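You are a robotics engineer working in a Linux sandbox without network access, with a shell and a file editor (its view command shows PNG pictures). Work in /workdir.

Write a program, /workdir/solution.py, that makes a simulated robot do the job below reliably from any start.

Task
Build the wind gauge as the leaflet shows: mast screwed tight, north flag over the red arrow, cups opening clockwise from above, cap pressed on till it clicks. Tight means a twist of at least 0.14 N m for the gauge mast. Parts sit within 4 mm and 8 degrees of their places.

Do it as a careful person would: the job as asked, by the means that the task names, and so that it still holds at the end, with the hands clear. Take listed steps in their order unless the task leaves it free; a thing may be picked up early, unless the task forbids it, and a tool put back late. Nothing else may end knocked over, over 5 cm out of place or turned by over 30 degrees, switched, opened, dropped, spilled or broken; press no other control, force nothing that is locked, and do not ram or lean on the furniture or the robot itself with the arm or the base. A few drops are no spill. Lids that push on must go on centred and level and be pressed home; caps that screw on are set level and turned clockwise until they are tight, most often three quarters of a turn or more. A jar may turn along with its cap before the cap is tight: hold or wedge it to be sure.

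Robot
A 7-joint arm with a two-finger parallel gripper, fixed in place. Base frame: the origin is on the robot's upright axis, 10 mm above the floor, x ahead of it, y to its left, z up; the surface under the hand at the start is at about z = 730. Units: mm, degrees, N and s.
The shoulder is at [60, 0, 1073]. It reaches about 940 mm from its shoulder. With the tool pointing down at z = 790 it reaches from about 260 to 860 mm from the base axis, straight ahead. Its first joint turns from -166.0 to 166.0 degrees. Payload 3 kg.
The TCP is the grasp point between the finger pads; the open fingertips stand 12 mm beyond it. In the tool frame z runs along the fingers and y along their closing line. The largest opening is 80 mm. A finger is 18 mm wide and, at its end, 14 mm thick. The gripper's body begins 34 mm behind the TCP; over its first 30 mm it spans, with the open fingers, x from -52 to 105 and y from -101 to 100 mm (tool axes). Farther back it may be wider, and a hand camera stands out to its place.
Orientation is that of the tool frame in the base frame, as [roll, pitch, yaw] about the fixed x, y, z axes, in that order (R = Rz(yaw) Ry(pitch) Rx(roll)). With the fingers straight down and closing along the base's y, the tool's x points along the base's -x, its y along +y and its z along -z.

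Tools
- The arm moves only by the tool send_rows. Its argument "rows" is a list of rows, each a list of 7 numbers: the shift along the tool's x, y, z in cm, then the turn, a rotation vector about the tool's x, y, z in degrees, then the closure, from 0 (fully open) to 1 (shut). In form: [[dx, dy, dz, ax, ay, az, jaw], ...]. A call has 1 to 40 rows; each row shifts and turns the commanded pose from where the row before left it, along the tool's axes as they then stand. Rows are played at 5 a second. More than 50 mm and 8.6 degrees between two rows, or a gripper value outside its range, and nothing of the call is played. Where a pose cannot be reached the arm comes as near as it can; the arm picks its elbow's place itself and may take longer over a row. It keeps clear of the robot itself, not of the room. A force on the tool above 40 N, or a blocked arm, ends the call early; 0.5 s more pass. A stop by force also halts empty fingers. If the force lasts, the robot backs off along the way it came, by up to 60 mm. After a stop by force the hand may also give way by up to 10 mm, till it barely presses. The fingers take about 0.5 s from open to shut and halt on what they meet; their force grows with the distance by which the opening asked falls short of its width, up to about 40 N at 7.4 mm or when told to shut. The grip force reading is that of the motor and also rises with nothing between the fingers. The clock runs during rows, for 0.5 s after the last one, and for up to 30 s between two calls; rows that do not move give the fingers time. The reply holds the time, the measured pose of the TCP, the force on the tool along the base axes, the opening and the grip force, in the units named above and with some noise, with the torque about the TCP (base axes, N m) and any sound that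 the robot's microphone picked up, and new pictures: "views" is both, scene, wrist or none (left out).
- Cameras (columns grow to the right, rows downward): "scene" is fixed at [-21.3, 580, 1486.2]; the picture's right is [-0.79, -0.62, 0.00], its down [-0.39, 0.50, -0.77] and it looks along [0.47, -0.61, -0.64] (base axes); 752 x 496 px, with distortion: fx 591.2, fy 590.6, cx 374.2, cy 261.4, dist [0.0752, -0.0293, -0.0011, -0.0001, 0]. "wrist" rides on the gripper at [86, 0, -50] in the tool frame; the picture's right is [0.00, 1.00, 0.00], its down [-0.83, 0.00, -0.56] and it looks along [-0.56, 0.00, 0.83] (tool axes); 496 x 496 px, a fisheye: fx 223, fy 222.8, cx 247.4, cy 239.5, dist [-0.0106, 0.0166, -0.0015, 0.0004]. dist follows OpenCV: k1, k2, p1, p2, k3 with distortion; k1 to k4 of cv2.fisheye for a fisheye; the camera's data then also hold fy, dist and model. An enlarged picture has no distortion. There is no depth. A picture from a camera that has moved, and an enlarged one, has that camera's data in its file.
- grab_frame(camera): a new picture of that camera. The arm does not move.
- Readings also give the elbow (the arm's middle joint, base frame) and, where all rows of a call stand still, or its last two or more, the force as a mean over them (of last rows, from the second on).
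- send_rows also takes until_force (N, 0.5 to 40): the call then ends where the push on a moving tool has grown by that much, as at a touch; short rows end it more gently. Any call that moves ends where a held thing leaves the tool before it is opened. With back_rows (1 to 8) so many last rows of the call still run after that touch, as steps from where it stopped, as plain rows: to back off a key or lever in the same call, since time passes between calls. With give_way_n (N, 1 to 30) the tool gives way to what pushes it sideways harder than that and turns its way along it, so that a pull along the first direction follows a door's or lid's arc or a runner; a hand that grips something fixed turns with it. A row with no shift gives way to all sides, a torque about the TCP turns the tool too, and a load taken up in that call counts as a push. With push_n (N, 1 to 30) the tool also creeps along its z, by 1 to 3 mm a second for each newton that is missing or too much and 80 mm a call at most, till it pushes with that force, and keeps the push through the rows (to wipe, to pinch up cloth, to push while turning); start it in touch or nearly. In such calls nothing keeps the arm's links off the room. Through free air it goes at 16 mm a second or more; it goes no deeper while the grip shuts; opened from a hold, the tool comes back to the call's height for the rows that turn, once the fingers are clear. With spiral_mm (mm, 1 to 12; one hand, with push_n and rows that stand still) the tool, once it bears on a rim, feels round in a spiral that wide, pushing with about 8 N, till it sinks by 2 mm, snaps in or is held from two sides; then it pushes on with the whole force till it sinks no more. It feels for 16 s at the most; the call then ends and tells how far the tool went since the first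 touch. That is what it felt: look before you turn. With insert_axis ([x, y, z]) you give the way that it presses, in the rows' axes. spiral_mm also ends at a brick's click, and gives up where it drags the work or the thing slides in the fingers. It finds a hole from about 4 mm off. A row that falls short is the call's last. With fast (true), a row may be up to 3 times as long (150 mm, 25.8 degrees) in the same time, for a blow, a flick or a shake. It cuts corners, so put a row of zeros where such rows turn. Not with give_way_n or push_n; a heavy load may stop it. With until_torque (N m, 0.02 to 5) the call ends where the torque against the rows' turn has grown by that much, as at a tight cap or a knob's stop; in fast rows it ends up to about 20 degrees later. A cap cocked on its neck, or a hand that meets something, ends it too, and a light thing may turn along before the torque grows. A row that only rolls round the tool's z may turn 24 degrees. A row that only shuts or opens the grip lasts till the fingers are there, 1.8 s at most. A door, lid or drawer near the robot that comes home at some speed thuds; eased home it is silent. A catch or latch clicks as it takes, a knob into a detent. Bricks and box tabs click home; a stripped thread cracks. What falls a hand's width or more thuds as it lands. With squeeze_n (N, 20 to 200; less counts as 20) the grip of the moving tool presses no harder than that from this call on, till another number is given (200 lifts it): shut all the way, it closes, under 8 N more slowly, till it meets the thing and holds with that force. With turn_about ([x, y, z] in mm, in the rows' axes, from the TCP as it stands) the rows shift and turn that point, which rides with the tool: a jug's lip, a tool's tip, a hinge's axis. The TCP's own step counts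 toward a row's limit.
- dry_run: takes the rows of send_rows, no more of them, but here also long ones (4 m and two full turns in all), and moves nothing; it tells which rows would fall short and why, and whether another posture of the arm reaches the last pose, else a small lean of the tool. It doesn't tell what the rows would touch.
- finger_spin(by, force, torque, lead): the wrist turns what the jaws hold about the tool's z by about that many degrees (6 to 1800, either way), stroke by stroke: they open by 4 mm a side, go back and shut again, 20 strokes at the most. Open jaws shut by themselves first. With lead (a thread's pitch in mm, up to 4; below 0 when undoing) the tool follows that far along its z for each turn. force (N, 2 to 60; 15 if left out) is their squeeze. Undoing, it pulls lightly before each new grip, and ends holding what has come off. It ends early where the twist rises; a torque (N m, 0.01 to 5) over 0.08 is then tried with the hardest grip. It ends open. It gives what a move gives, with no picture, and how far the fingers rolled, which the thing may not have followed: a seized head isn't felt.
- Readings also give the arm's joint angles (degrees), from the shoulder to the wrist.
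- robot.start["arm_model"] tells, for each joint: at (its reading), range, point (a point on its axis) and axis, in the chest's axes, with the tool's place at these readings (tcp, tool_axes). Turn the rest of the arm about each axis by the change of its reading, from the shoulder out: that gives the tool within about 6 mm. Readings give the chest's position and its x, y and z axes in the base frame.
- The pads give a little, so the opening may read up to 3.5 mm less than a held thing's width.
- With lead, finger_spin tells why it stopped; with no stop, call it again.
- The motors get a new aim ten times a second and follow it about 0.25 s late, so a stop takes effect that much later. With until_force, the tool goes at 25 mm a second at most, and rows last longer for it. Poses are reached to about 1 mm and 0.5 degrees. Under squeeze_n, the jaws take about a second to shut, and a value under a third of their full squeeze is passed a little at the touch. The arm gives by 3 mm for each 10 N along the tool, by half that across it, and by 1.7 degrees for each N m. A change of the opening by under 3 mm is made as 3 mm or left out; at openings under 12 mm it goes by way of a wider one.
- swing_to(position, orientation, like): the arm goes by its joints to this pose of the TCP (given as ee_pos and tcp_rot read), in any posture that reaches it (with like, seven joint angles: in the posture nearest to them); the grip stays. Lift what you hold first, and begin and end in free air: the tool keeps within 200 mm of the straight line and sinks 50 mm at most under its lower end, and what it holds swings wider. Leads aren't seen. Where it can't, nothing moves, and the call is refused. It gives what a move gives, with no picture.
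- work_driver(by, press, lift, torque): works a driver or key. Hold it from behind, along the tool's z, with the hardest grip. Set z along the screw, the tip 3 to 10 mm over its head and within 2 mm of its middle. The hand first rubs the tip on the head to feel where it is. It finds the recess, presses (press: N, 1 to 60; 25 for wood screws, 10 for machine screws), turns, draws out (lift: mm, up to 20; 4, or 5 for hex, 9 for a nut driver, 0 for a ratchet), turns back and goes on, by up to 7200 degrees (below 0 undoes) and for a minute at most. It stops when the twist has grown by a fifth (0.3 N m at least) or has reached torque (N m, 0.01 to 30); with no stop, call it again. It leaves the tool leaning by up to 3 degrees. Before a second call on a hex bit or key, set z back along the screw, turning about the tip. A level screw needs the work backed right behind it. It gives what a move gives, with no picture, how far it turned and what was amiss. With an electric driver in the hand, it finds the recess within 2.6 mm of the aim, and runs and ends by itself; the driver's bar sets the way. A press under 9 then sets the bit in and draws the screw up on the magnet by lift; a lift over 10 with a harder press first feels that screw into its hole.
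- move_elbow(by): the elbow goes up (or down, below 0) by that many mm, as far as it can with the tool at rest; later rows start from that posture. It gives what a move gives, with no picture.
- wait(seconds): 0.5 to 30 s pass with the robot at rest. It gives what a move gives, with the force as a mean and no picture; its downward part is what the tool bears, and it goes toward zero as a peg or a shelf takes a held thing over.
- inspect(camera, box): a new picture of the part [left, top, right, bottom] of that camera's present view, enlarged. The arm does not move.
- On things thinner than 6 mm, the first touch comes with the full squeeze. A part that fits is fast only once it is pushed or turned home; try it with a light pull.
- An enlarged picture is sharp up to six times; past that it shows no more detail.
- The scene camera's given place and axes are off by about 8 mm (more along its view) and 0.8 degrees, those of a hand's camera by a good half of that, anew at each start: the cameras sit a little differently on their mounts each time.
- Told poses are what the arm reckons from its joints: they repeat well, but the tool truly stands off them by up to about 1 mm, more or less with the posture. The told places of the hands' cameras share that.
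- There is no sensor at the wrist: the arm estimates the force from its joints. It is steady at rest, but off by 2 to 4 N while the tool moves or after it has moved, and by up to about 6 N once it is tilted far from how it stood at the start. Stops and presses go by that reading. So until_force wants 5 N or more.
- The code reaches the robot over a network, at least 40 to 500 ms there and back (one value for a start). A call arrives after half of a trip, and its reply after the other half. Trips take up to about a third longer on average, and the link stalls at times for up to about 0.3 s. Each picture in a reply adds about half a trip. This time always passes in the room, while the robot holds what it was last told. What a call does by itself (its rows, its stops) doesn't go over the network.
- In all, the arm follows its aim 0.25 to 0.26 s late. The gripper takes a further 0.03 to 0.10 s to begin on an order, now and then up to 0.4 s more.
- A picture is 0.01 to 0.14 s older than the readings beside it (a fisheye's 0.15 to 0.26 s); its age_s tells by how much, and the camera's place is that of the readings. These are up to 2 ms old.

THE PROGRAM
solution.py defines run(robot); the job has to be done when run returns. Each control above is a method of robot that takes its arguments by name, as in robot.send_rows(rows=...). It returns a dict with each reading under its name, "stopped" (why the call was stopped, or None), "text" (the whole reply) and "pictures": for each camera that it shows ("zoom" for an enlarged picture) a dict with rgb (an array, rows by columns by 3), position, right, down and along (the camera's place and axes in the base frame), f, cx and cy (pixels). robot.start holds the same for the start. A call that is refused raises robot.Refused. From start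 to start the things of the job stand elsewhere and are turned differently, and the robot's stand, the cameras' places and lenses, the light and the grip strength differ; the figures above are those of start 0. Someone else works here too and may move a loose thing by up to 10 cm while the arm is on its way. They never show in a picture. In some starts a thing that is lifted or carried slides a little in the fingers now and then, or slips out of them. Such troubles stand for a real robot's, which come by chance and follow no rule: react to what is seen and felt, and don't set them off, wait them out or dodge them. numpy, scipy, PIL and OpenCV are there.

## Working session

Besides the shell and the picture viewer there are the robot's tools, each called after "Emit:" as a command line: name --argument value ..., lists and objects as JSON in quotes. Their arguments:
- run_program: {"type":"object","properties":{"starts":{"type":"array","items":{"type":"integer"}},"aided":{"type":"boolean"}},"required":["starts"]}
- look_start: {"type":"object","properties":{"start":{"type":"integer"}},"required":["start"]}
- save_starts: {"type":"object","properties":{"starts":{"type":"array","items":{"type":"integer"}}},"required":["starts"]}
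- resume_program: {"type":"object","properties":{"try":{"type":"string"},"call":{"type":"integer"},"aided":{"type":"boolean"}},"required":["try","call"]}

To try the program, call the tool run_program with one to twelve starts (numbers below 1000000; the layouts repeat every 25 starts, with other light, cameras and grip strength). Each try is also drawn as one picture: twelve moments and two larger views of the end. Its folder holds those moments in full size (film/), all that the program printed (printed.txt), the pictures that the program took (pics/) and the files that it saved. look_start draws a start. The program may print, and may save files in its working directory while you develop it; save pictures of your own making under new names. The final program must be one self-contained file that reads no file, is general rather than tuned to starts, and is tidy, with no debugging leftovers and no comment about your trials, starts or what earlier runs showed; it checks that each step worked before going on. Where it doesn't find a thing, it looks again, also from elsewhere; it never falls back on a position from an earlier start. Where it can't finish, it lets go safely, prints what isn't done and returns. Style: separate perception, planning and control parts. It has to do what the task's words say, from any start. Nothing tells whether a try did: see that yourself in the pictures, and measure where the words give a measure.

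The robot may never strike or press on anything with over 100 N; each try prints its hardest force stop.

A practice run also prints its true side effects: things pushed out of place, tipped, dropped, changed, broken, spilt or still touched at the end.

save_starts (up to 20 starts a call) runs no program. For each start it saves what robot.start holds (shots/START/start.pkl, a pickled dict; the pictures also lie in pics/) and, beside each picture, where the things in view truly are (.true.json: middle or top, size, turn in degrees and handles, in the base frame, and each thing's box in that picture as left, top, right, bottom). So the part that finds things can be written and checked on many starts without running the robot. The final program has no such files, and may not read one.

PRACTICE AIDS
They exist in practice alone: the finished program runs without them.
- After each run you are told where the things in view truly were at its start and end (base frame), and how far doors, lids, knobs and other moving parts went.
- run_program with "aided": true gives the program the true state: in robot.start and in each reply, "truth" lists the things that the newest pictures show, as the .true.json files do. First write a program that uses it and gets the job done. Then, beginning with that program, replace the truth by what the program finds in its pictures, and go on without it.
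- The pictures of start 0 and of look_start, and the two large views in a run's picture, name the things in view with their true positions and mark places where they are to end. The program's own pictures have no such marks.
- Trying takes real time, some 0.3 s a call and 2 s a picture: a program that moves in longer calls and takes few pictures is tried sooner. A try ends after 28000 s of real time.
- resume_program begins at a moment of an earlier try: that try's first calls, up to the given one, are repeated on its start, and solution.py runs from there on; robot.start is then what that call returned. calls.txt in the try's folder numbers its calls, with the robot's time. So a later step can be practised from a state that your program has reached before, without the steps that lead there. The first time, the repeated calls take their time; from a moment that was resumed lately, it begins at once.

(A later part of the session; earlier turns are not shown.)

```bash
cd /workdir && cat src/10_geometry.py src/20_kit.py
```

```text
"""Builds the wind gauge of the leaflet.

The file has five parts: geometry, the kit's shapes, perception, planning and
control; the job at the end puts them together. Poses are 4 x 4 matrices, and
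lengths and angles are in mm and degrees.
"""
import contextlib
import functools
import itertools
from dataclasses import dataclass, replace

import cv2
import numpy as np
from scipy.optimize import least_squares
from scipy.spatial import ConvexHull, cKDTree
from scipy.spatial.distance import cdist
from scipy.spatial.transform import Rotation

# =============================================================================
# Geometry
# =============================================================================

UP = np.array([0.0, 0.0, 1.0])


def unit(v):
    v = np.asarray(v, float)
    return v / np.maximum(np.linalg.norm(v, axis=-1, keepdims=True), 1e-12)


def pose(position=(0, 0, 0), axes=None):
    T = np.eye(4)
    T[:3, 3] = position
    if axes is not None:
        T[:3, :3] = axes
    return T


def shift(x=0.0, y=0.0, z=0.0):
    return pose((x, y, z))


def turn(axis, degrees):
    i, j = {"x": (1, 2), "y": (2, 0), "z": (0, 1)}[axis]
    c, s = np.cos(np.radians(degrees)), np.sin(np.radians(degrees))
    T = np.eye(4)
    T[i, i], T[i, j], T[j, i], T[j, j] = c, -s, s, c
    return T


def inverse(T):
    return pose(-T[:3, :3].T @ T[:3, 3], T[:3, :3].T)


def apply(T, points):
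    return np.asarray(points, float) @ T[:3, :3].T + T[:3, 3]


def from_vector(v):
    """The pose with a shift v[:3] and a rotation vector v[3:]."""
    return pose(v[:3], cv2.Rodrigues(np.radians(np.asarray(v[3:], float)))[0])


def to_vector(T):
    return np.r_[T[:3, 3], Rotation.from_matrix(T[:3, :3]).as_rotvec(degrees=True)]


def gap(A, B):
    """The distance and the angle between two poses."""
    cosine = (np.sum(A[:3, :3] * B[:3, :3]) - 1) / 2
    return np.linalg.norm(A[:3, 3] - B[:3, 3]), np.degrees(np.arccos(np.clip(cosine, -1, 1)))


def angle_between(a, b):
    return np.degrees(np.arccos(np.clip(unit(a) @ unit(b), -1, 1)))


def heading(v):
    return np.degrees(np.arctan2(v[1], v[0]))


def upright(T):
    return pose(T[:3, 3]) @ turn("z", heading(T[:3, 0]))


def wrap(angle, period=360.0):
    return (angle + period / 2) % period - period / 2


class Solid:
    """A convex piece of one colour."""

    def __init__(self, corners, paint=None):
        self.corners = np.asarray(corners, float)
        self.paint = paint
        self.hull = ConvexHull(self.corners)
        self.planes = np.unique(self.hull.equations.round(5) + 0.0, axis=0)

    def moved(self, T):
        return Solid(apply(T, self.corners), self.paint)

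    def distance(self, points):
        """A lower bound of the distance to each point; below 0 inside."""
        return (self.planes[:, :3] @ points.T + self.planes[:, 3:]).max(axis=0)

    def edges(self):
        """Each edge's two ends and the normals of the two faces that meet in it."""
        hull = self.hull
        for a, neighbours in enumerate(hull.neighbors):
            for k, b in enumerate(neighbours):
                if a < b and hull.equations[a, :3] @ hull.equations[b, :3] < 0.9999:
                    ends = self.corners[np.delete(hull.simplices[a], k)]
                    yield ends[0], ends[1], hull.equations[a, :3], hull.equations[b, :3]


class Mark:
    """A flat convex patch on a face: a hole's mouth or a print."""

    def __init__(self, corners, normal, paint=None, outlined=True, depth=0.2):
        self.corners = np.asarray(corners, float)
        self.normal = np.asarray(normal, float)
        self.paint = paint
        self.outlined = outlined
        self.depth = depth

    def moved(self, T):
        return Mark(apply(T, self.corners), T[:3, :3] @ self.normal, self.paint, self.outlined, self.depth)

    def covers(self, points):
        rim = self.depth * self.normal
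        return Solid(np.r_[self.corners + rim, self.corners - rim]).distance(points) < 0

    def edges(self):
        if self.outlined:
            for a, b in zip(self.corners, np.roll(self.corners, 1, axis=0)):
                yield a, b, self.normal, self.normal


def rectangle(length, width, z, x=0.0):
    return [(x + i * length / 2, j * width / 2, z) for i, j in ((1, 1), (-1, 1), (-1, -1), (1, -1))]


def circle(radius, z, sides=32):
    angles = np.arange(sides) * 2 * np.pi / sides
    return [(radius * np.cos(a), radius * np.sin(a), z) for a in angles]


def box(xs, ys, zs, paint=None):
    return Solid(list(itertools.product(xs, ys, zs)), paint)


def lathe(profile, paint=None, sides=32):
    """A round solid about z from (radius, z) pairs."""
    return Solid([p for radius, z in profile for p in circle(radius, z, sides)], paint)


def sheet(outline, thickness, paint=None):
    """A plate in the x-z plane."""
    return Solid([(x, y, z) for x, z in outline for y in (-thickness / 2, thickness / 2)], paint)


class Shape:
    """A union of solids, with sample points along its edges and over its skin."""

    def __init__(self, solids, marks=(), spacing=None):
        self.solids, self.marks = list(solids), list(marks)
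        self.corners = np.concatenate([s.corners for s in self.solids])
        self.low, self.high = self.corners.min(axis=0), self.corners.max(axis=0)
        self.middle = (self.low + self.high) / 2
        self.radius = np.linalg.norm(self.corners - self.middle, axis=1).max()
        self._planes = np.concatenate([s.planes for s in self.solids])
        ends = np.cumsum([len(s.planes) for s in self.solids])
        self._faces = [slice(end - len(s.planes), end) for s, end in zip(self.solids, ends)]
        if spacing:
            self._sample_edges(spacing)
            self._sample_skin(spacing)

    def distance(self, points):
        """A lower bound of the distance to each point; below 0 inside."""
        heights = self._planes[:, :3] @ points.T + self._planes[:, 3:]
        return np.min([heights[faces].max(axis=0) for faces in self._faces], axis=0)

    def cloud(self):
        """Points a few mm apart all over the shape."""
        points = np.r_[self.corners, self.edge, self.skin]
        return points[np.unique(np.floor(points / 3.5), axis=0, return_index=True)[1]]

    def hides(self, eye, points):
        """Which points this shape hides from the eye."""
        hidden = np.zeros(len(points), bool)
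        rays = (points - eye).T
        for solid in self.solids:
            rate = solid.planes[:, :3] @ rays + 1e-12
            where = -(solid.planes[:, :3] @ eye + solid.planes[:, 3] + 0.05)[:, None] / rate
            enters = np.where(rate < 0, where, 0).max(axis=0)
            leaves = np.where(rate > 0, where, 1).min(axis=0)
            hidden |= enters < np.minimum(leaves, 1)
        return hidden

    def _sample_edges(self, spacing):
        samples = []
        for piece in self.solids + self.marks:
            rows = []
            for a, b, left, right in piece.edges():
                count = max(1, round(np.linalg.norm(b - a) / spacing))
                along = unit(b - a)
                rows += [(a + (b - a) * (k + 0.5) / count, along, left, right) for k in range(count)]
            if rows:
                rows = np.array(rows)
                samples.append(rows[self._shows(piece, rows)] if piece in self.solids else rows)
        self.edge, self.edge_along, self.edge_left, self.edge_right = (
            np.ascontiguousarray(a) for a in np.concatenate(samples).transpose(1, 0, 2))
        facing = np.sum(self.edge_left * self.edge_right, axis=1)
        self.edge_sharp = (facing < 0.8) | (facing > 0.99999)

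    def _shows(self, solid, rows):
        """Which edge samples are neither buried nor flush with a piece of the same colour."""
        point, _, left, right = rows.transpose(1, 0, 2)
        shows = np.ones(len(rows), bool)
        for other in self.solids:
            if other is not solid:
                a, b, c = (other.distance(point + 0.1 * unit(d)) < 0
                           for d in (left - right, right - left, left + right))
                shows &= ~(a & b & c) & ~((a ^ b) & ~c & (other.paint == solid.paint))
        return shows

    def _sample_skin(self, spacing):
        rng = np.random.default_rng(0)
        points, normals, paints = [], [], []
        for solid in self.solids:
            facets = solid.corners[solid.hull.simplices]
            areas = np.linalg.norm(np.cross(facets[:, 1] - facets[:, 0], facets[:, 2] - facets[:, 0]), axis=1) / 2
            chosen = np.searchsorted(np.cumsum(areas), np.arange(0, areas.sum() - 1e-6, spacing ** 2))
            points.append(np.einsum("nk,nkd->nd", rng.dirichlet((1, 1, 1), len(chosen)), facets[chosen]))
            normals.append(solid.hull.equations[chosen, :3])
            paints += [solid.paint] * len(chosen)
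        points, normals, paints = np.concatenate(points), np.concatenate(normals), np.array(paints, object)
        for mark in self.marks:
            paints[mark.covers(points)] = mark.paint
        outside = self.distance(points + 0.1 * normals) > 0
        self.skin, self.skin_normal, self.skin_paint = points[outside], normals[outside], paints[outside]


# =============================================================================
# The kit: shapes of the parts, and the ways in which they rest and are held
# =============================================================================
# Heights are counted from the tray, on the mast's axis.

BOSS_TOP, SQUARE_TOP, STUD_TOP = 50.2, 64.0, 74.1
ARM_HEIGHT, HUB_HEIGHT, TENON = 14.0, 18.0, 13.1
MAST_FOOT, MAST_LENGTH = 47.0, 164.4
THREAD_LENGTH, THREAD_PITCH = 5.0, 1.25
BEARING_HEIGHT, SLEEVE_HEIGHT, CAP_HEIGHT = 10.0, 58.0, 20.0
CUP_RADIUS, CUP_CENTRE = 29.0, 38.0
BEARING_LEVEL = SQUARE_TOP + MAST_FOOT
BOOM_LEVEL = BEARING_LEVEL + BEARING_HEIGHT
SLEEVE_LEVEL = BOOM_LEVEL + HUB_HEIGHT
ROTOR_LEVEL = SLEEVE_LEVEL + SLEEVE_HEIGHT
MAST_TOP = SQUARE_TOP + MAST_LENGTH
CAP_LEVEL = MAST_TOP - 12
CROSS_REACH, BOOM_REACH, ROTOR_REACH = 75.0, 65.0, 70.0
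CUP_AXIS = shift(z=CUP_CENTRE) @ turn("x", -90)
LIGHT_SQUEEZE, FULL_SQUEEZE = 20.0, 200.0


def span(width):
    return -width / 2, width / 2


def base_shape():
    arrow = Mark([(62.15, 0, 14.5), (29.9, 20.1, 14.5), (29.9, -20.1, 14.5)], UP, "red", depth=2.0)
    return Shape([box(span(129.35), span(129.35), (0.2, 13.4), "slate"),
                  lathe([(15, 13.4), (15, BOSS_TOP)]),
                  box(span(15.6), span(15.6), (BOSS_TOP, SQUARE_TOP)),
                  lathe([(3.95, SQUARE_TOP), (3.95, STUD_TOP - 1.5), (3, STUD_TOP)])], [arrow], 2.0)


def spoke_turns(count):
    return [turn("z", 360 * k / count) for k in range(count)]


def spoked_shape(count, slot_radius, hub, hole, paint):
    """A hub with arms that each end in a slot."""
    arm = box((9, slot_radius + 9), span(12.1), (0, ARM_HEIGHT), paint)
    marks = [Mark(hole(hub.corners[:, 2].max()), UP), Mark(hole(0), -UP)]
    for T in spoke_turns(count):
        marks += [Mark(rectangle(10.45, 4.45, z, slot_radius), normal).moved(T)
                  for z, normal in ((ARM_HEIGHT, UP), (0, -UP))]
    return Shape([hub] + [arm.moved(T) for T in spoke_turns(count)], marks, 2.0)


def spinner_shape(count, slot_radius, paint):
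    return spoked_shape(count, slot_radius, lathe([(12, 0), (12, HUB_HEIGHT)], paint), lambda z: circle(4.2, z), paint)


def tube_shape(radius, height, paint):
    marks = [Mark(circle(4.25, height), UP), Mark(circle(4.25, 0), -UP)]
    return Shape([lathe([(radius, 0), (radius, height)], paint)], marks, 1.5)


def footed_shape(solids, marks=()):
    """A part on a wooden foot, whose tenon points down from the origin."""
    tenon = Solid(rectangle(10.1, 4, 0) + rectangle(10.1, 4, 3 - TENON) + rectangle(7.7, 1.6, -TENON), "wood")
    return Shape([box(span(19.8), span(11.5), (0, 9.8), "wood"), tenon, *solids], marks, 1.5)


def flag_shape(paint):
    letter = [(x, 0, z) for x, z in ((-8, 13), (8, 13), (8, 35), (-8, 35))]
    return footed_shape([box(span(32), span(1.6), (8, 40), paint)], [Mark(letter, (0, 1, 0), outlined=False, depth=1.0)])


def cup_shape():
    """The cup opens toward -y."""
    return footed_shape([lathe([(CUP_RADIUS, -9.6), (CUP_RADIUS, 6.1)], "red", 40).moved(CUP_AXIS),
                         lathe([(CUP_RADIUS - 1.2, 6.1), (21.5, 11.6)], "steel", 40).moved(CUP_AXIS),
                         lathe([(CUP_RADIUS - 0.3, -9.7), (CUP_RADIUS - 0.3, -9.0)], "steel", 40).moved(CUP_AXIS)])


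@dataclass
class Hold:
    """Two opposite sides of a part that the pads can take.

    The pads close along the frame's y. In its x-z plane, patch is where they may
    touch, and each anchor is a place for their middle: (x, z, cost).
    A rough hold has no patch: the part settles between the pads as it will.
    """
    frame: np.ndarray
    width: float
    patch: np.ndarray = None
    anchors: list = ()
    squeeze: float = FULL_SQUEEZE

    @property
    def is_rough(self):
        return self.patch is None


def patch(xs, zs):
    return np.array(list(itertools.product(*(np.arange(low, high + 0.01, 0.5 if xs[0] == xs[1] else 2) for low, high in (xs, zs)))))


def arm_holds(count, length):
    anchors = [(x, 7, 0.5 + (x - 28) / 25) for x in np.linspace(28, length - 9, 4)]
    return [Hold(T, 12.0, patch((16, length), (0, ARM_HEIGHT)), anchors) for T in spoke_turns(count)]


def round_holds(radius, heights, anchors, frame=np.eye(4)):
    return [Hold(frame @ turn("z", angle), 2 * radius, patch((0, 0), heights), [(0, z, cost) for z, cost in anchors])
            for angle in range(0, 180, 15)]


def foot_holds():
    return [Hold(turn("z", 90), 20.0, patch((-5, 5), (0, 8)), [(0, -2.5, 1.0)]),
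            Hold(turn("z", 90), 10.0, patch((-2, 2), (-10, 0)), [(0, -10.5, 2.0)])]


@dataclass(eq=False)
class Kind:
    """A kind of part.

    It looks the same after a turn of period degrees about its z; 0 stands for round.
    rests are the ways in which it usually lies, falls those after a tumble.
    """
    name: str
    shape: Shape
    period: float
    holds: list = ()
    rests: tuple = (np.eye(4),)
    falls: tuple = ()

    def twins(self, step=30):
        """The turns that leave the part looking the same."""
        return [turn("z", angle) for angle in np.arange(0, 360, self.period or step)]

    @property
    def has_tenon(self):
        return self.shape.low[2] < -1


def flag_kind(name, paint):
    edges = Hold(turn("z", 90), 32.0, patch((0, 0), (8, 40)), [(0, z, 0.5) for z in (13, 18, 24, 30, 35)], LIGHT_SQUEEZE)
    faces = Hold(np.eye(4), 1.6, patch((-16, 16), (12, 40)), [(0, 30, 0)])
    return Kind(name + " flag", flag_shape(paint), 180, [edges, faces, *foot_holds()], (turn("x", 100), np.eye(4)))


def vane_kind(name, outline, paint, anchors):
    faces = Hold(np.eye(4), 1.6, patch((-8, 20), (16, 32)), anchors)
    return Kind(name, footed_shape([sheet(outline, 1.6, paint)]), 360, [faces, *foot_holds()],
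                falls=(turn("x", 97), turn("x", -97)))


ON_SIDE, UPSIDE_DOWN = turn("x", 90), turn("x", 180)
BASE = Kind("base", base_shape(), 360)
CROSS = Kind("compass cross",
             spoked_shape(4, CROSS_REACH, box(span(30), span(30), (0, ARM_HEIGHT), "white"),
                          lambda z: rectangle(16.6, 16.6, z), "white"), 90,
             [Hold(turn("z", angle), 42.4, patch((0, 0), (0, ARM_HEIGHT)), [(0, 7, 0)]) for angle in (45, 135)]
             + arm_holds(4, CROSS_REACH + 9))
BOOM = Kind("vane boom", spinner_shape(2, BOOM_REACH, "blue"), 180, arm_holds(2, BOOM_REACH + 9), falls=(UPSIDE_DOWN,))
ROTOR = Kind("three-armed rotor", spinner_shape(3, ROTOR_REACH, "black"), 120, arm_holds(3, ROTOR_REACH + 9),
             falls=(UPSIDE_DOWN,))
BEARING = Kind("brass bearing", tube_shape(11, BEARING_HEIGHT, "brass"), 0,
               round_holds(11, (0, BEARING_HEIGHT), [(5, 0)]), falls=(ON_SIDE,))
SLEEVE = Kind("spacer sleeve", tube_shape(8, SLEEVE_HEIGHT, "white"), 0,
              round_holds(8, (0, SLEEVE_HEIGHT), [(57, 0), (50, 0)]), falls=(ON_SIDE,))
CAP = Kind("mast cap", Shape([lathe([(9, 0), (9, 16), (5, CAP_HEIGHT)], "green")], [Mark(circle(4.1, 0), -UP)], 1.5), 0,
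           round_holds(9, (0, 16), [(10, 0), (15, 0), (18, 0)]), falls=(ON_SIDE, UPSIDE_DOWN))
MAST = Kind("gauge mast", Shape([lathe([(10, 0), (10, MAST_FOOT)], sides=12),
                                 lathe([(4, MAST_FOOT), (4, MAST_LENGTH - 3), (2.7, MAST_LENGTH)])], spacing=2.0), 0,
            round_holds(4, (MAST_FOOT, MAST_LENGTH - 3), [(MAST_LENGTH - 20, 0)]), falls=(turn("x", 93),))
TAIL = vane_kind("vane tail", [(-12, 8), (45, 8), (55, 50), (15, 50), (-12, 22)], "orange", [(3, 25, 0)])
POINTER = vane_kind("vane pointer", [(-10, 6), (40, 24), (-10, 42)], "black", [(1, 24, 0)])
FLAGS = [flag_kind(*pair) for pair in (("north", "red"), ("east", "yellow"), ("south", "green"), ("west", "purple"))]
NORTH, EAST, SOUTH, WEST = FLAGS
CUP = Kind("wind cup", cup_shape(), 360,
           round_holds(CUP_RADIUS, (-9.6, 6.1), [(-2, 0)], CUP_AXIS) + foot_holds(), (ON_SIDE, turn("x", -90), np.eye(4)))
SPINNERS = (BOOM, ROTOR)
KINDS = [CROSS, BOOM, ROTOR, MAST, TAIL, POINTER, CUP, CUP, CUP, *FLAGS, SLEEVE, CAP, BEARING]

# The tray that carries the base, in the base's frame: x is north, the rim is on the side of +y.
TABLE_LEVEL = -9.0
HOLDERS = ([shift(165 + 72 * k, -45) for k in range(4)] + [shift(180 + 95 * k, 55) for k in range(3)]
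           + [shift(210, -144), shift(330, -144)])
HOLDER = Kind("holder", Shape([box(span(18), span(12), (0, ARM_HEIGHT))], [Mark(rectangle(10.45, 4.45, ARM_HEIGHT), UP)], 1.5), 180)
MAST_RING = shift(100, -150)
FITTINGS = [(Shape([box(span(109), (114, 120), (0, 12))], spacing=3.0), shift(109 * (k - 3.5))) for k in range(8)]
FITTINGS += [(Shape([lathe([(3, 0), (3, 20)], sides=8)], spacing=2.0), shift(-160, -105)),
             (Shape([lathe([(18, 0), (18, 20.5)], sides=16)], spacing=2.0), MAST_RING)]
GROUND = [box(span(872), (-210, 120), (-60, 0)), box(span(1200), (-255, 600), (-90, TABLE_LEVEL))]
# Beyond the bench's end and behind the work there are other things, which the hand stays away from.
KEEP_OUT = [box((600, 900), (-900, 900), (-100, 900)), box(span(1300), (215, 700), (-100, 45)),
            box((270, 430), (180, 700), (-100, 45))]
LEAFLET = Kind("leaflet", Shape([box(span(420), (0, 1), (0, 302), "white").moved(turn("x", -29))], spacing=6.0), 360)
LEAFLET_BULK = Shape([Solid([(x, y, z) for x in span(424) for y, z in ((-2, -2), (146, 266), (250, -2))])], spacing=6.0)
LEAFLET_NEAREST = shift(0, 125, TABLE_LEVEL)
# Loose parts may be anywhere in this layer, so the hand only moves slowly in it.
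CLUTTER = box(span(1200), (-255, 600), (-90, 55))
```

```bash
cd /workdir && cat src/40_arm.py src/42_world.py
```

```text
# =============================================================================
# Planning: the arm's kinematics
# =============================================================================

JOINT_MARGIN = 4.0
STRAIGHTEST_ELBOW = 34.0
JOINT_EASE = np.array([1, 1, 0.4, 1, 1, 1, 1.5])
JOINT_EFFORT = np.array([1, 1, 1, 1, 0.5, 0.5, 0.3])


class Kinematics:
    """Forward and inverse kinematics of the arm, for many postures at once."""

    def __init__(self, start):
        model = start["arm_model"]
        chest = pose(start["chest position"], np.array(start["chest axes"]).T)
        self.rest = np.array(model["at"], float)
        self.low, self.high = np.array(model["range"], float).T
        self.points = apply(chest, model["point"])
        self.axes = unit(model["axis"]) @ chest[:3, :3].T
        self.tool = chest @ pose(model["tcp"], np.array(model["tool_axes"]).T)
        self.shoulder = self.points[0]
        self._wrist = apply(inverse(self.tool), self.points[6])
        self._length = np.linalg.norm(np.diff(self.points[[0, 3, 5, 6]], axis=0), axis=1).sum()
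        self._cross = np.array([np.cross(np.eye(3), axis) for axis in self.axes])

    def chain(self, joints):
        """For n postures: each joint's point and axis, and the tool's pose."""
        angles = np.radians(np.atleast_2d(joints) - self.rest)[..., None, None]
        turns = np.eye(3) + np.sin(angles) * self._cross + (1 - np.cos(angles)) * (self._cross @ self._cross)
        count = len(turns)
        R, point = np.broadcast_to(np.eye(3), (count, 3, 3)), np.tile(self.shoulder, (count, 1))
        points, axes = np.empty((count, 7, 3)), np.empty((count, 7, 3))
        links = np.diff(np.r_[self.points, self.tool[None, :3, 3]], axis=0)
        for j in range(7):
            points[:, j], axes[:, j] = point, R @ self.axes[j]
            R = R @ turns[:, j]
            point = point + R @ links[j]
        tools = np.tile(np.eye(4), (count, 1, 1))
        tools[:, :3, :3], tools[:, :3, 3] = R @ self.tool[:3, :3], point
        return points, axes, tools

    def tool_at(self, joints):
        return self.chain(joints)[2][0]

    def may_reach(self, tool):
        """A quick test that rules out poses far beyond the arm's length."""
        return np.linalg.norm(apply(tool, self._wrist) - self.shoulder) < self._length

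    def solve(self, targets, seeds, rounds=40):
        """Postures near the seeds that reach the targets, and which of them do."""
        joints = np.array(np.atleast_2d(seeds), float)
        targets = np.broadcast_to(targets, (len(joints), 4, 4))
        low, high = self.low + JOINT_MARGIN, self.high - JOINT_MARGIN
        low[3] = STRAIGHTEST_ELBOW
        reached = np.zeros(len(joints), bool)
        for _ in range(rounds):
            busy = np.flatnonzero(~reached)
            if len(busy) == 0:
                break
            q, goal = joints[busy], targets[busy]
            points, axes, tools = self.chain(q)
            twist = Rotation.from_matrix(goal[:, :3, :3] @ tools[:, :3, :3].transpose(0, 2, 1)).as_rotvec()
            error = np.c_[(goal[:, :3, 3] - tools[:, :3, 3]) / 300, twist]
            size = np.linalg.norm(error, axis=1)
            reached[busy] = size < 1e-3
            J = np.concatenate([np.cross(axes, tools[:, None, :3, 3] - points) / 300, axes], axis=2)
            push = (J @ error[..., None])[..., 0]
            ease = JOINT_EASE * ~(((q <= low) & (push < 0)) | ((q >= high) & (push > 0)))
            eased = J * ease[..., None]
            damping = (2e-5 + 0.02 * size ** 2)[:, None, None] * np.eye(6)
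            step = np.degrees(eased @ np.linalg.solve(J.transpose(0, 2, 1) @ eased + damping, error[..., None]))[..., 0]
            step *= np.minimum(1, 25 / np.maximum(np.abs(step).max(axis=1, keepdims=True), 1e-9))
            joints[busy] = np.clip(q + step, low, high)
        return joints, reached

    def seeds(self, target):
        """Elbow-up postures that face the target, to start the search from."""
        bearing = heading(target[:3, 3] - 200 * target[:3, 2] - self.shoulder)
        seeds = np.array([[bearing - 0.7 * swivel, 25, swivel, 100, 0, 55, 0] for swivel in (0, -35, 35)], float)
        for seed, tool in zip(seeds, self.chain(seeds)[2]):
            swing = np.cross(tool[:3, 2], target[:3, 2])
            aligned = from_vector(np.r_[0, 0, 0, unit(swing) * angle_between(tool[:3, 2], target[:3, 2])]) @ tool
            roll = heading(aligned[:3, :3].T @ target[:3, 0])
            centre = (self.low[6] + self.high[6]) / 2
            seed[6] = centre + wrap(roll - centre)
        return seeds

    def strain(self, joints):
        """How awkward postures are: near a limit, stretched out, or with the elbow swung aside."""
        joints = np.atleast_2d(joints)
        room = np.minimum(joints - self.low, self.high - joints)
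        room[:, 3] = np.minimum(room[:, 3], joints[:, 3] - STRAIGHTEST_ELBOW + 3)
        return np.sum(np.maximum(1 - room / 25, 0) ** 2, axis=1) * 3 + (joints[:, 2] / 70) ** 2 + (joints[:, 4] / 150) ** 2

    def postures(self, targets):
        """For each target the postures that reach it, the easiest first."""
        if len(targets) == 0:
            return []
        seeds = np.array([self.seeds(target) for target in targets])
        count = seeds.shape[1]
        joints, reached = self.solve(np.repeat(np.array(targets), count, axis=0), seeds.reshape(-1, 7))
        found = [q[ok] for q, ok in zip(joints.reshape(-1, count, 7), reached.reshape(-1, count))]
        return [q[np.argsort(self.strain(q))] if len(q) else q for q in found]


# =============================================================================
# Planning: what is where, and how near the hand comes to it
# =============================================================================

def tapered(*levels):
    """A solid from rectangles (z, xs, ys)."""
    return Solid([(x, y, z) for z, xs, ys in levels for x in xs for y in ys])


@functools.lru_cache(maxsize=None)
def hand_shape(opening):
    """The hand in the tool frame. All but the fingers are a few mm too large, to keep them farther from things."""
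    h = opening / 2
    finger = [tapered((12, span(18), (h, h + 14)), (-6, span(18), (h, h + 15))),
              tapered((-6, span(18), (h + 3, h + 15)), (-23, span(21), (h + 10, h + 27)), (-36, span(21), (h + 10, h + 27)))]
    body = tapered((-33, span(35), span(204)), (-41, span(45), span(210)), (-100, span(68), span(210)), (-128, span(68), span(210)))
    camera = box((64, 109), span(50), (-93, -30))
    bracket = tapered((-87, (25, 30), span(40)), (-100, (25, 85), span(40)), (-66, (80, 85), span(40)))
    connector = box((-54, -20), span(38), (-88, -45))
    wrist = lathe([(50, -108), (54, -250)], sides=12)
    pilot = box((-70, 70), (20, 92), (-155, -109))
    return Shape(finger + [piece.moved(turn("z", 180)) for piece in finger] + [body, camera, bracket, connector, wrist, pilot])


@functools.lru_cache(maxsize=None)
def hand_outline(opening):
    """What the wrist camera sees of the hand: the fingers and the body."""
    return Shape(hand_shape(opening).solids[:5])


@dataclass(eq=False)
class Part:
    """One of the kit's parts. Its pose is None while it is held or lost; it is mounted once it is where it belongs."""
    kind: Kind
    pose: np.ndarray = None
    mounted: bool = False
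    seat: "Seat" = None

    @property
    def middle(self):
        return apply(self.pose, self.kind.shape.middle)


@dataclass(eq=False)
class Seat:
    """A place on a carrier, into which a part slides from above by depth.

    It may be let go at any of the drops above the place, and stands proud of it until it is fastened.
    """
    carrier: Part
    place: np.ndarray
    depth: float
    drops: tuple = (0,)
    proud: float = 0.0

    @property
    def pose(self):
        return self.carrier.pose @ self.place

    def misfit(self, part):
        """How far the part is from the place: sideways, upward, and in degrees. Parts that spin on the mast may point any way."""
        T = inverse(self.pose) @ part.pose
        if part.kind in SPINNERS or not part.kind.period:
            angle = angle_between(T[:3, 2], UP)
        else:
            angle = min(gap(T, twin)[1] for twin in part.kind.twins())
        return np.array([np.linalg.norm(T[:2, 3]), T[2, 3], angle])

    def holds(self, part, loosely=False):
        sideways, upward, angle = self.misfit(part)
        return sideways < 3.5 and -3.5 < upward < 3 + loosely * self.proud and angle < 7


def slot(carrier, angle=0.0, reach=0.0):
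    return Seat(carrier, turn("z", angle) @ shift(reach, 0, ARM_HEIGHT), TENON)


class World:
    """What is known of the bench. The tray's frame is where the base first stood."""

    def __init__(self, tray):
        self.base = Part(BASE, mounted=True)
        self.holders = [Part(HOLDER, mounted=True) for _ in HOLDERS]
        self.parts = [Part(kind) for kind in KINDS]
        self.leaflet = None
        self.lay_out(tray)

    def lay_out(self, tray):
        self.tray = self.base.pose = tray
        for holder, T in zip(self.holders, HOLDERS):
            holder.pose = tray @ T

    def part(self, kind):
        return next(part for part in self.parts if part.kind is kind)

    def loose_parts(self):
        return [part for part in self.parts if not part.mounted and part.pose is not None]

    def move(self, part, T):
        """Notes a part's new pose, and with it those of the parts that it carries."""
        for other in self.parts:
            if other.seat and other.seat.carrier is part and other.pose is not None:
                self.move(other, T @ inverse(part.pose) @ other.pose)
        part.pose = T

    @contextlib.contextmanager
    def supposing(self, *lifted):
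        """For the time of a plan, the world without these parts; all poses are put back afterwards."""
        poses = [part.pose for part in self.parts]
        for part in lifted:
            part.pose = None
        try:
            yield
        finally:
            for part, T in zip(self.parts, poses):
                part.pose = T

    def bodies(self, without=()):
        """The shape and pose of everything on the tray."""
        parts = [part for part in (self.base, *self.holders, *self.parts) if part.pose is not None and part not in without]
        return [(shape, self.tray @ T) for shape, T in FITTINGS] + [(part.kind.shape, part.pose) for part in parts]

    def obstacles(self, without=(), cluttered=False):
        leaflet = self.tray @ LEAFLET_NEAREST if self.leaflet is None else self.leaflet
        blocks = [block.moved(self.tray) for block in GROUND + KEEP_OUT + [CLUTTER] * cluttered]
        blocks += [BASE.shape.solids[0].moved(self.base.pose), LEAFLET_BULK.solids[0].moved(leaflet)]
        clouds = [apply(T, shape.cloud) for shape, T in self.bodies(without)]
        return Obstacles(Shape(blocks), clouds + [apply(leaflet, LEAFLET_BULK.edge)])


class Obstacles:
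    """Large convex blocks, and clouds of points for the small things."""

    def __init__(self, blocks, clouds):
        self.blocks, self.clouds = blocks, clouds
        self.lows = np.array([cloud.min(axis=0) for cloud in clouds])
        self.highs = np.array([cloud.max(axis=0) for cloud in clouds])

    def points_within(self, low, high):
        near = np.flatnonzero(np.all((self.lows < high) & (self.highs > low), axis=1))
        return np.concatenate([self.clouds[k] for k in near]) if len(near) else np.zeros((0, 3))

    def clearance(self, shape, T, enough):
        """How far the shape at this pose stays from everything, up to enough."""
        corners = apply(T, shape.corners)
        least = min(enough, self.blocks.distance(corners).min())
        points = self.points_within(corners.min(axis=0) - enough, corners.max(axis=0) + enough)
        local = T[:3, :3].T @ (points - T[:3, 3]).T
        near = np.all((local > shape.low[:, None] - enough) & (local < shape.high[:, None] + enough), axis=0)
        return min(least, shape.distance(local[:, near].T).min()) if near.any() else least

    def ball_clearance(self, centres, radius, enough):
        least = min(enough, self.blocks.distance(centres).min() - radius)
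        points = self.points_within(centres.min(axis=0) - radius - enough, centres.max(axis=0) + radius + enough)
        return min(least, cdist(centres, points[::3]).min() - radius) if len(points) else least
```

```bash
cd /workdir && cat src/44_planner.py src/46_leaflet.py
```

```text
# =============================================================================
# Planning: ways for the hand
# =============================================================================

MARGIN = 0.8
FREE_AIR = 20.0
PAD_MIDDLE, FINGERTIP = 3.0, 12.0
HEADROOM = 12.0


@dataclass
class Load:
    """The jaws' opening, and the shape that they hold with its pose in the tool frame."""
    opening: float
    shape: Shape = None
    held: np.ndarray = None

    def clearance(self, obstacles, tool, enough):
        least = obstacles.clearance(hand_shape(round(self.opening)), tool, enough)
        return least if self.shape is None else obstacles.clearance(self.shape, tool @ self.held, least)


@dataclass
class Approach:
    """Tool poses joined by straight lines, from free air to the work, and the posture at the first."""
    poses: list
    posture: np.ndarray


def way_out(tool):
    """The most upward direction along the pads' faces."""
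    closing = tool[:3, 1]
    return unit(UP - closing[2] * closing)


class Router:
    """Finds ways from free air to the work, and swings through free air."""

    def __init__(self, kinematics, world):
        self.kinematics, self.world = kinematics, world

    def arm_clearance(self, obstacles, points):
        """The clearance of the forearm and the wrist, from the points of the arm's joints."""
        balls = np.array([(points[3] + points[5]) / 2, (points[3] + 3 * points[5]) / 4, points[5], points[6]])
        return obstacles.ball_clearance(balls, 75, FREE_AIR)

    def room(self, obstacles, postures, load):
        """The clearance of the arm, the hand and its load in each posture, up to FREE_AIR."""
        points, _, tools = self.kinematics.chain(postures)
        return (min(load.clearance(obstacles, tool, FREE_AIR), self.arm_clearance(obstacles, joints))
                for joints, tool in zip(points, tools))

    def follow(self, posture, poses):
        """The posture after a straight move through these poses, or None where the arm can't follow."""
        for T in poses:
            (after,), (reached,) = self.kinematics.solve(T, posture)
            if not reached or np.abs(after - posture).max() > 30:
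                return None
            posture = after
        return posture

    def gate(self, tool, posture, load):
        """The nearest pose in free air that a straight move reaches, with its posture; or None."""
        near, wide = self.world.obstacles(), self.world.obstacles(cluttered=True)
        inward = unit((self.kinematics.shoulder - tool[:3, 3]) * (1, 1, 0))
        outward = unit((tool[:3, 3] - self.world.tray[:3, 3]) * (1, 1, 0))
        least = load.clearance(near, tool, 4.0) - 0.6
        ways = [(way, posture) for way in unit([UP, UP - tool[:3, 2], -tool[:3, 2], 2 * UP + inward, UP + outward])]
        for length in np.arange(0, 330, 8.0):
            open_ways = []
            for way, posture in ways:
                T = shift(*way * length) @ tool
                posture = self.follow(posture, [T]) if load.clearance(near, T, 4.0) >= least else None
                if posture is not None:
                    if next(self.room(wide, posture, load)) >= FREE_AIR:
                        return T, posture
                    open_ways.append((way, posture))
            ways = open_ways
        return None

    def approach(self, tool, posture, lift, load):
        """The way to a tool pose that ends with a move against the vector lift, or None."""
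        hover = shift(*lift) @ tool
        posture = self.follow(posture, [shift(*lift / 2) @ tool, hover])
        gate = None if posture is None else self.gate(hover, posture, load)
        return gate and Approach([gate[0], hover, tool], gate[1])

    def raised(self, posture):
        """Postures with the tool higher up and nearer to the robot."""
        tool = self.kinematics.tool_at(posture)
        inward = (self.kinematics.shoulder - tool[:3, 3]) * (1, 1, 0)
        pull = unit(inward) * np.clip(np.linalg.norm(inward) - 480, -60, 150)
        targets = [shift(*UP * rise + share * pull) @ tool for rise in (50, 120, 200, 280) for share in (0, 1)]
        postures, reached = self.kinematics.solve(np.array(targets), [posture] * len(targets))
        return list(postures[reached])

    def swings(self, start, end, load):
        """Lists of postures through which the arm can swing from start to end, the shortest first."""
        obstacles = self.world.obstacles(cluttered=True)
        least = min(14.0, *(room - 1 for room in self.room(obstacles, [start, end], load)))
        nodes = [start, end] + self.raised(start) + self.raised(end) + self.raised((start + end) / 2)

        @functools.lru_cache(maxsize=None)
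        def is_clear(a, b):
            distance, angle = gap(self.kinematics.tool_at(nodes[a]), self.kinematics.tool_at(nodes[b]))
            count = int(max(distance / 15 + angle / 6, np.abs(nodes[a] - nodes[b]).max() / 4)) + 3
            return all(room >= least for room in self.room(obstacles, np.linspace(nodes[a], nodes[b], count), load))

        def length(path):
            return sum(25 + np.linalg.norm((nodes[a] - nodes[b]) * JOINT_EFFORT) for a, b in zip(path, path[1:]))

        paths = [(0, *stops, 1) for count in range(3) for stops in itertools.permutations(range(2, len(nodes)), count)]
        for path in sorted(paths, key=length):
            if all(is_clear(a, b) for a, b in zip(path, path[1:])):
                yield [nodes[k] for k in path[1:]]

    def viewpoints(self, point, distance, sights, mount, start, load):
        """Postures in free air from which the wrist camera sees the point, the best first.

        sights holds (direction of sight, cost) pairs; mount is the camera's pose in the tool frame.
        """
        obstacles = self.world.obstacles(cluttered=True)
        tools, costs = [], []
        for sight, cost in sights:
            for bearing in heading(point - self.kinematics.shoulder) + np.arange(0, 360, 90):
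                across = unit(np.cross(sight, turn("z", bearing)[:3, 0]))
                camera = pose(point - distance * sight, np.c_[np.cross(across, sight), across, sight])
                tools.append(camera @ turn("y", 20) @ shift(*-mount[:3, 3]))
                costs.append(cost)
        options = [(cost + self.kinematics.strain(found[0])[0] + np.linalg.norm((found[0] - start) * JOINT_EFFORT) / 100, found[0])
                   for cost, found in zip(costs, self.kinematics.postures(tools)) if len(found)]
        for _, posture in sorted(options, key=lambda option: option[0]):
            if next(self.room(obstacles, posture, load)) >= FREE_AIR:
                yield posture


# =============================================================================
# Planning: grips, and transfers of a part from where it lies to where it belongs
# =============================================================================

@dataclass
class Grip:
    """How the hand takes a part: the tool's pose in the part's frame, and the opening on the way there."""
    hold: Hold
    tool: np.ndarray
    opening: float
    cost: float


@dataclass
class Goal:
    """A pose for a part, reached straight down from lift mm above; without a seat, it is on the tray."""
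    pose: np.ndarray
    lift: float
    cost: float = 0.0
    seat: Seat = None


@dataclass
class Transfer:
    part: Part
    grip: Grip
    goal: Goal
    cost: float
    way_in: Approach = None


def release_opening(hold):
    return float(np.clip(hold.width + 8, 13, 80))


def seat_goals(kind, seats, cost=0.0):
    return [Goal(seat.pose @ shift(z=drop) @ twin, seat.depth - drop + HEADROOM, cost + drop / 20, seat)
            for seat in seats for twin in kind.twins() for drop in seat.drops]


def parking_goals(poses, costs=itertools.repeat(0.0)):
    """A part that lay askew may have to be let go a little above the tray."""
    return [Goal(shift(z=drop) @ T, 20, cost + drop / 3) for T, cost in zip(poses, costs) for drop in (0.6, 2, 4, 7, 11)]


def on_pads(points):
    """Which points in the tool frame lie in the way of the closing pads."""
    return (np.abs(points[:, 0]) < 9) & (points[:, 2] > -5.3) & (points[:, 2] < FINGERTIP)


class Planner:
    """Chooses grips that suit both ends of a transfer."""
    LEANS = range(-80, 81, 5)

    def __init__(self, router):
        self.router, self.kinematics, self.world = router, router.kinematics, router.world
        self.shunned = []

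    def grips(self, kind, T, obstacles):
        """The grips on a part at this pose that leave the hand clear of the obstacles."""
        own = apply(T, kind.shape.cloud)
        grips = []
        for hold, flip in itertools.product(kind.holds, (1, -1)):
            frame = T @ hold.frame
            closing, out = flip * frame[:3, 1], way_out(frame)
            if abs(closing[2]) > 0.8:
                continue
            axes = np.c_[np.cross(closing, -out), closing, -out]
            for lean, (x, z, cost) in itertools.product(self.LEANS, hold.anchors):
                tool = pose(apply(frame, (x, 0, z)), axes) @ turn("y", lean) @ shift(z=-PAD_MIDDLE)
                if not self.kinematics.may_reach(tool):
                    continue
                for spare, penalty in ((12, 0), (6, 0.7)):
                    opening = max(hold.width + spare, 13.0)
                    clear = self._backed_off(tool, out, opening, obstacles)
                    weakness = None if clear is None else self._weakness(hold, frame, clear, own)
                    if weakness is not None:
                        grips.append(Grip(hold, inverse(T) @ clear, opening, cost + penalty + weakness + abs(lean) / 50))
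                        break
        return grips

    def rough_grips(self, kind, T, obstacles):
        """Level grips across a part's bulk in all directions, which do to move it to a better place."""
        own = apply(T, kind.shape.cloud)
        grips = []
        for point, yaw, lean in itertools.product((own.mean(axis=0), (own.mean(axis=0) + T[:3, 3]) / 2), range(0, 360, 15),
                                                  range(-20, 61, 10)):
            tool = shift(*point) @ turn("z", yaw) @ UPSIDE_DOWN @ turn("y", lean) @ shift(z=-PAD_MIDDLE)
            local = apply(inverse(tool), own)
            across = local[np.abs(local[:, 0]) < 11, 1]
            tool, opening = tool @ shift(y=(across.min() + across.max()) / 2), np.ptp(across) + 10
            tool = self._backed_off(tool, UP, opening, obstacles) if opening <= 80 and self.kinematics.may_reach(tool) else None
            if tool is not None:
                local = apply(inverse(tool), own)
                caught = on_pads(local).sum()
                if caught >= 12 and hand_shape(round(opening)).distance(local).min() > MARGIN:
                    hold = Hold(inverse(T) @ tool, np.ptp(across), squeeze=LIGHT_SQUEEZE)
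                    grips.append(Grip(hold, hold.frame, opening, 3 + 60 / caught + abs(lean) / 50))
        return grips

    @staticmethod
    def _backed_off(tool, out, opening, obstacles):
        """The tool's pose drawn back just far enough to clear the obstacles, or None."""
        back = 0.0
        for _ in range(6):
            T = shift(*out * back) @ tool
            lack = MARGIN - obstacles.clearance(hand_shape(round(opening)), T, MARGIN)
            if lack < 0.05:
                return T
            back += lack / out[2]
            if back > 16:
                break
        return None

    @staticmethod
    def _weakness(hold, frame, tool, own):
        """The cost of a small touch between the pads and the part; None where the hand can't hold it so."""
        back = inverse(tool)
        points = apply(back @ frame, np.insert(hold.patch, 1, 0, axis=1))
        touching = points[on_pads(points)]
        size = np.linalg.norm(np.ptp(touching, axis=0)) if len(touching) else 0
        if size < 2.5 or hand_shape(round(hold.width) + 3).distance(apply(back, own)).min() < 0.3:
            return None
        return 12 / size

    def _ease(self, tools, openings, obstacles, lifts):
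        """For each tool pose how hard it is to work there; None where it can't be done."""
        results = [None] * len(tools)
        tight = {}
        for k, (tool, opening, moves) in enumerate(zip(tools, openings, lifts)):
            if tool[2, 2] < -0.1 and self.kinematics.may_reach(tool):
                hand = hand_shape(round(opening))
                if obstacles.clearance(hand, tool, MARGIN) > MARGIN - 0.2:
                    steps = [shift(*move * share) @ tool for move in moves
                             for share in np.linspace(0, 1, int(np.linalg.norm(move) / 8) + 2)[1:]]
                    least = min(obstacles.clearance(hand, T, 4.0) for T in steps)
                    if least > MARGIN - 0.2:
                        tight[k] = (4 - least) / 4 + 2 * sum(np.all(np.less(gap(tool, T), (20, 18))) for T in self.shunned)
        for k, found in zip(tight, self.kinematics.postures([tools[k] for k in tight])):
            if len(found):
                results[k] = tight[k] + self.kinematics.strain(found[0])[0]
        return results

    def _reachable(self, grips, T, obstacles):
        tools = [T @ grip.tool for grip in grips]
        eases = self._ease(tools, [grip.opening for grip in grips], obstacles, [[30 * way_out(tool)] for tool in tools])
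        return sorted((replace(grip, cost=grip.cost + ease) for grip, ease in zip(grips, eases) if ease is not None),
                      key=lambda grip: grip.cost)

    def picks(self, part, rough=False):
        """The grips with which the arm can take the part, the best first."""
        obstacles = self.world.obstacles(without=(part,))
        grips = (self.rough_grips if rough else self.grips)(part.kind, part.pose, obstacles)
        return self._reachable(grips, part.pose, obstacles)

    def placements(self, part, grips, goals, enough=12):
        """Transfers that bring the part to a goal with one of the grips, the best first."""
        obstacles = self.world.obstacles(without=(part,))
        pairs = sorted((Transfer(part, grip, goal, grip.cost + goal.cost) for grip in grips for goal in goals), key=lambda t: t.cost)
        found = []
        for first in range(0, min(len(pairs), 20000), 200):
            batch = pairs[first:first + 200]
            if len(found) >= enough and found[enough - 1].cost < batch[0].cost + 0.5:
                break
            tools = [t.goal.pose @ t.grip.tool for t in batch]
            eases = self._ease(tools, [release_opening(t.grip.hold) for t in batch], obstacles,
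                               [[t.goal.lift * UP, 25 * way_out(tool)] for t, tool in zip(batch, tools)])
            found += [replace(t, cost=t.cost + ease) for t, ease in zip(batch, eases) if ease is not None]
            found.sort(key=lambda t: t.cost)
        return found

    def way_to_pick(self, part, grip):
        tool = part.pose @ grip.tool
        return self.way(tool, 30 * way_out(tool), Load(grip.opening))

    def way_to_place(self, transfer):
        load = Load(transfer.grip.hold.width, transfer.part.kind.shape, inverse(transfer.grip.tool))
        with self.world.supposing(transfer.part):
            return self.way(transfer.goal.pose @ transfer.grip.tool, transfer.goal.lift * UP, load)

    def way(self, tool, lift, load):
        ways = (self.router.approach(tool, posture, lift, load) for posture in self.kinematics.postures([tool])[0])
        return next(filter(None, ways), None)

    def way_to_any(self, tools, opening):
        """The way down to the easiest of these poses of the empty hand, or None."""
        eases = self._ease(tools, [opening] * len(tools), self.world.obstacles(), [[30 * UP]] * len(tools))
        ranked = sorted((ease, k) for k, ease in enumerate(eases) if ease is not None)
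        return next(filter(None, (self.way(tools[k], 30 * UP, Load(opening)) for _, k in ranked)), None)

    def direct(self, part, grips, goals):
        """The best transfer of the part to one of the goals, or None."""
        ways = {}
        for transfer in self.placements(part, grips, goals)[:40]:
            if id(transfer.grip) not in ways:
                ways[id(transfer.grip)] = self.way_to_pick(part, transfer.grip)
            transfer.way_in = ways[id(transfer.grip)]
            if transfer.way_in and self.way_to_place(transfer):
                return transfer
        return None

    def free_spots(self, part, count=7):
        """Clear places on the tray for the part, the handiest first."""
        spots = apply(self.world.tray, [(x, y, 0) for x in range(-400, 401, 20) for y in range(-170, 81, 20)])
        points = np.concatenate(self.world.obstacles(without=(part,)).clouds)
        tall = np.r_[points[points[:, 2] > self.world.tray[2, 3] + 35], apply(self.world.base.pose, circle(100, 0))]
        room = cKDTree(np.r_[points, tall][:, :2]).query(spots[:, :2])[0] - part.kind.shape.radius
        elbow_room = cKDTree(tall[:, :2]).query(spots[:, :2])[0]
        reach = np.linalg.norm((spots - self.kinematics.shoulder)[:, :2], axis=1)
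        merit = np.minimum(room, 40) / 20 + np.minimum(elbow_room, 150) / 50 - np.abs(reach - 500) / 120
        chosen = []
        for k in np.argsort(-merit):
            if room[k] > 8 and len(chosen) < count and all(np.linalg.norm(spots[k] - other) > 70 for other in chosen):
                chosen.append(spots[k])
        return chosen

    def parking_poses(self, part, rest):
        """The part's poses at free places and in various directions, for one way of resting."""
        return [set_down(part.kind.shape, turn("z", yaw) @ rest, spot) for spot in self.free_spots(part) for yaw in range(0, 360, 30)]

    @staticmethod
    def tray_rests(kind):
        return [rest for rest in kind.rests if not kind.has_tenon or rest[2, 2] < 0.5] or kind.falls

    def staged(self, part, grips, goals):
        """The best transfer to a free place from which another grip brings the part to a goal, or None."""
        obstacles = self.world.obstacles(without=(part,))
        ground = Obstacles(obstacles.blocks, obstacles.clouds[-1:])
        poses, costs = [], []
        for family in filter(None, (self.parking_poses(part, rest) for rest in self.tray_rests(part.kind) if grips)):
            finals = {}
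            for transfer in self.placements(part, self.grips(part.kind, family[0], ground), goals, enough=30):
                finals.setdefault(id(transfer.grip), replace(transfer.grip, cost=transfer.cost))
            for T in family:
                reachable = self._reachable(list(finals.values())[:12], T, obstacles)
                if reachable:
                    poses.append(T)
                    costs.append(reachable[0].cost + 1.5 / len(reachable))
        return self.direct(part, thinned(np.array(grips), 40), parking_goals(poses, costs))

    def aside(self, part, stands=()):
        """The best transfer to one of the stands or to any other free place, or None."""
        def elsewhere(rests):
            poses = [T for rest in rests for T in self.parking_poses(part, rest)
                     if np.linalg.norm(apply(T, part.kind.shape.middle) - part.middle) > 60]
            return parking_goals(poses, np.linspace(0, 2, len(poses)))

        grips = thinned(np.array(self.picks(part)), 40)
        if part.kind.has_tenon and part.pose[2, 2] > 0.95:
            return self.direct(part, grips, seat_goals(part.kind, stands))
        return (self.direct(part, grips, elsewhere(self.tray_rests(part.kind)))
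                or self.direct(part, self.picks(part, rough=True)[:40], elsewhere([pose(axes=part.pose[:3, :3])])))

    def toward(self, part, goals):
        """The next transfer on the part's way to a goal, or None. Where no one grip does, it is first laid down elsewhere."""
        grips = self.picks(part)
        return self.direct(part, grips, goals) or self.staged(part, grips, goals) or (self.aside(part) if len(grips) < 15 else None)


# =============================================================================
# Planning: the steps of the leaflet
# =============================================================================

class Assembly:
    """Which part goes where, in the leaflet's order.

    A lying flag has to be brought in from the side, past an empty arm of the cross. So the
    south flag goes in last, from above, and is stood up in a holder while that can still be done.
    """

    def __init__(self, planner):
        self.planner, self.world = planner, planner.world
        base, cross, mast, boom, rotor = self.world.base, *map(self.world.part, (CROSS, MAST, BOOM, ROTOR))

        def on_mast(level, yaw=0.0, **more):
            return [Seat(mast, shift(z=level - SQUARE_TOP) @ turn("z", yaw), MAST_TOP - level, **more)]

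        self.compass = {flag: slot(cross, -90 * k, CROSS_REACH) for k, flag in enumerate(FLAGS)}
        self.racks = [slot(holder) for holder in self.world.holders]
        seats = {CROSS: [Seat(base, shift(z=BOSS_TOP), SQUARE_TOP - BOSS_TOP)],
                 MAST: [Seat(base, shift(z=SQUARE_TOP), STUD_TOP - SQUARE_TOP, (THREAD_LENGTH,), THREAD_LENGTH)],
                 **{flag: [self.compass[flag]] for flag in (NORTH, WEST, EAST, SOUTH)},
                 BEARING: on_mast(BEARING_LEVEL, drops=tuple(range(0, 49, 8))),
                 BOOM: on_mast(BOOM_LEVEL),
                 POINTER: [slot(boom, 180, BOOM_REACH)],
                 TAIL: [slot(boom, 0, BOOM_REACH)],
                 SLEEVE: on_mast(SLEEVE_LEVEL, drops=(0, 6, 12, 20)),
                 ROTOR: on_mast(ROTOR_LEVEL, yaw=90),
                 CUP: [slot(rotor, angle, ROTOR_REACH) for angle in (0, 120, 240)],
                 CAP: on_mast(CAP_LEVEL, drops=(4, 6), proud=6)}
        self.steps = {part: seats[kind] for kind in seats for part in self.world.parts if part.kind is kind}

    def seats(self, part):
        """The seats that are left for this part."""
        taken = [other.seat for other in self.world.parts if other.mounted and other is not part]
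        return [seat for seat in self.steps[part] if seat not in taken]

    def _roomy(self, part, seats):
        """Those of the seats in which the part would touch nothing else."""
        def room(seat):
            obstacles = self.world.obstacles(without=(part, seat.carrier))
            return min(obstacles.clearance(part.kind.shape, seat.pose @ shift(z=4) @ twin, 4) for twin in part.kind.twins())

        return [seat for seat in seats if room(seat) >= 4]

    def free_racks(self, part):
        """The three free holders that are farthest from the other loose flags."""
        flags = [other.middle for other in self.world.loose_parts() if other.kind in FLAGS and other is not part]
        return sorted(self._roomy(part, self.racks),
                      key=lambda seat: -min((np.linalg.norm(seat.pose[:3, 3] - flag) for flag in flags), default=0))[:3]

    def next_transfer(self, part, seats):
        stands = [seat for seat in self.compass.values() if seat not in (*seats, part.seat)] if part.kind in FLAGS else []
        goals = seat_goals(part.kind, seats) + seat_goals(part.kind, self._roomy(part, stands), cost=3.0)
        return self.planner.toward(part, goals) or self.make_room(part, goals)

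    def aside(self, part):
        return self.planner.aside(part, [seat for seat in self.free_racks(part) if not seat.holds(part)])

    def make_room(self, part, goals):
        """The transfer that takes away the neighbour which is most in the part's way, or None."""
        def hindrance(other):
            corners = apply(other.pose, other.kind.shape.corners)
            distances = cdist(corners[:, :2], [part.middle[:2], goals[0].pose[:2, 3]]).min(axis=1)
            return np.max(2 * (corners[:, 2] - self.world.tray[2, 3]) - distances)

        def blocks(other):
            with self.world.supposing(other):
                return self.planner.toward(part, goals) is not None

        others = sorted((other for other in self.world.loose_parts() if other is not part), key=hindrance, reverse=True)[:5]
        return next(filter(None, map(self.aside, itertools.chain(filter(blocks, others), others[:2]))), None)

    def hemmed_in(self):
        """The parts that lie so near the base that the growing gauge would keep the hand from them."""
        parts = []
        with self.world.supposing():
            for k, (part, seats) in enumerate(self.steps.items()):
                if part.pose is not None and np.linalg.norm((part.middle - self.world.base.middle)[:2]) < 160:
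                    if len(self.planner.picks(part)) < 25:
                        parts.append(part)
                part.pose = seats[k % len(seats)].pose
        return parts
```

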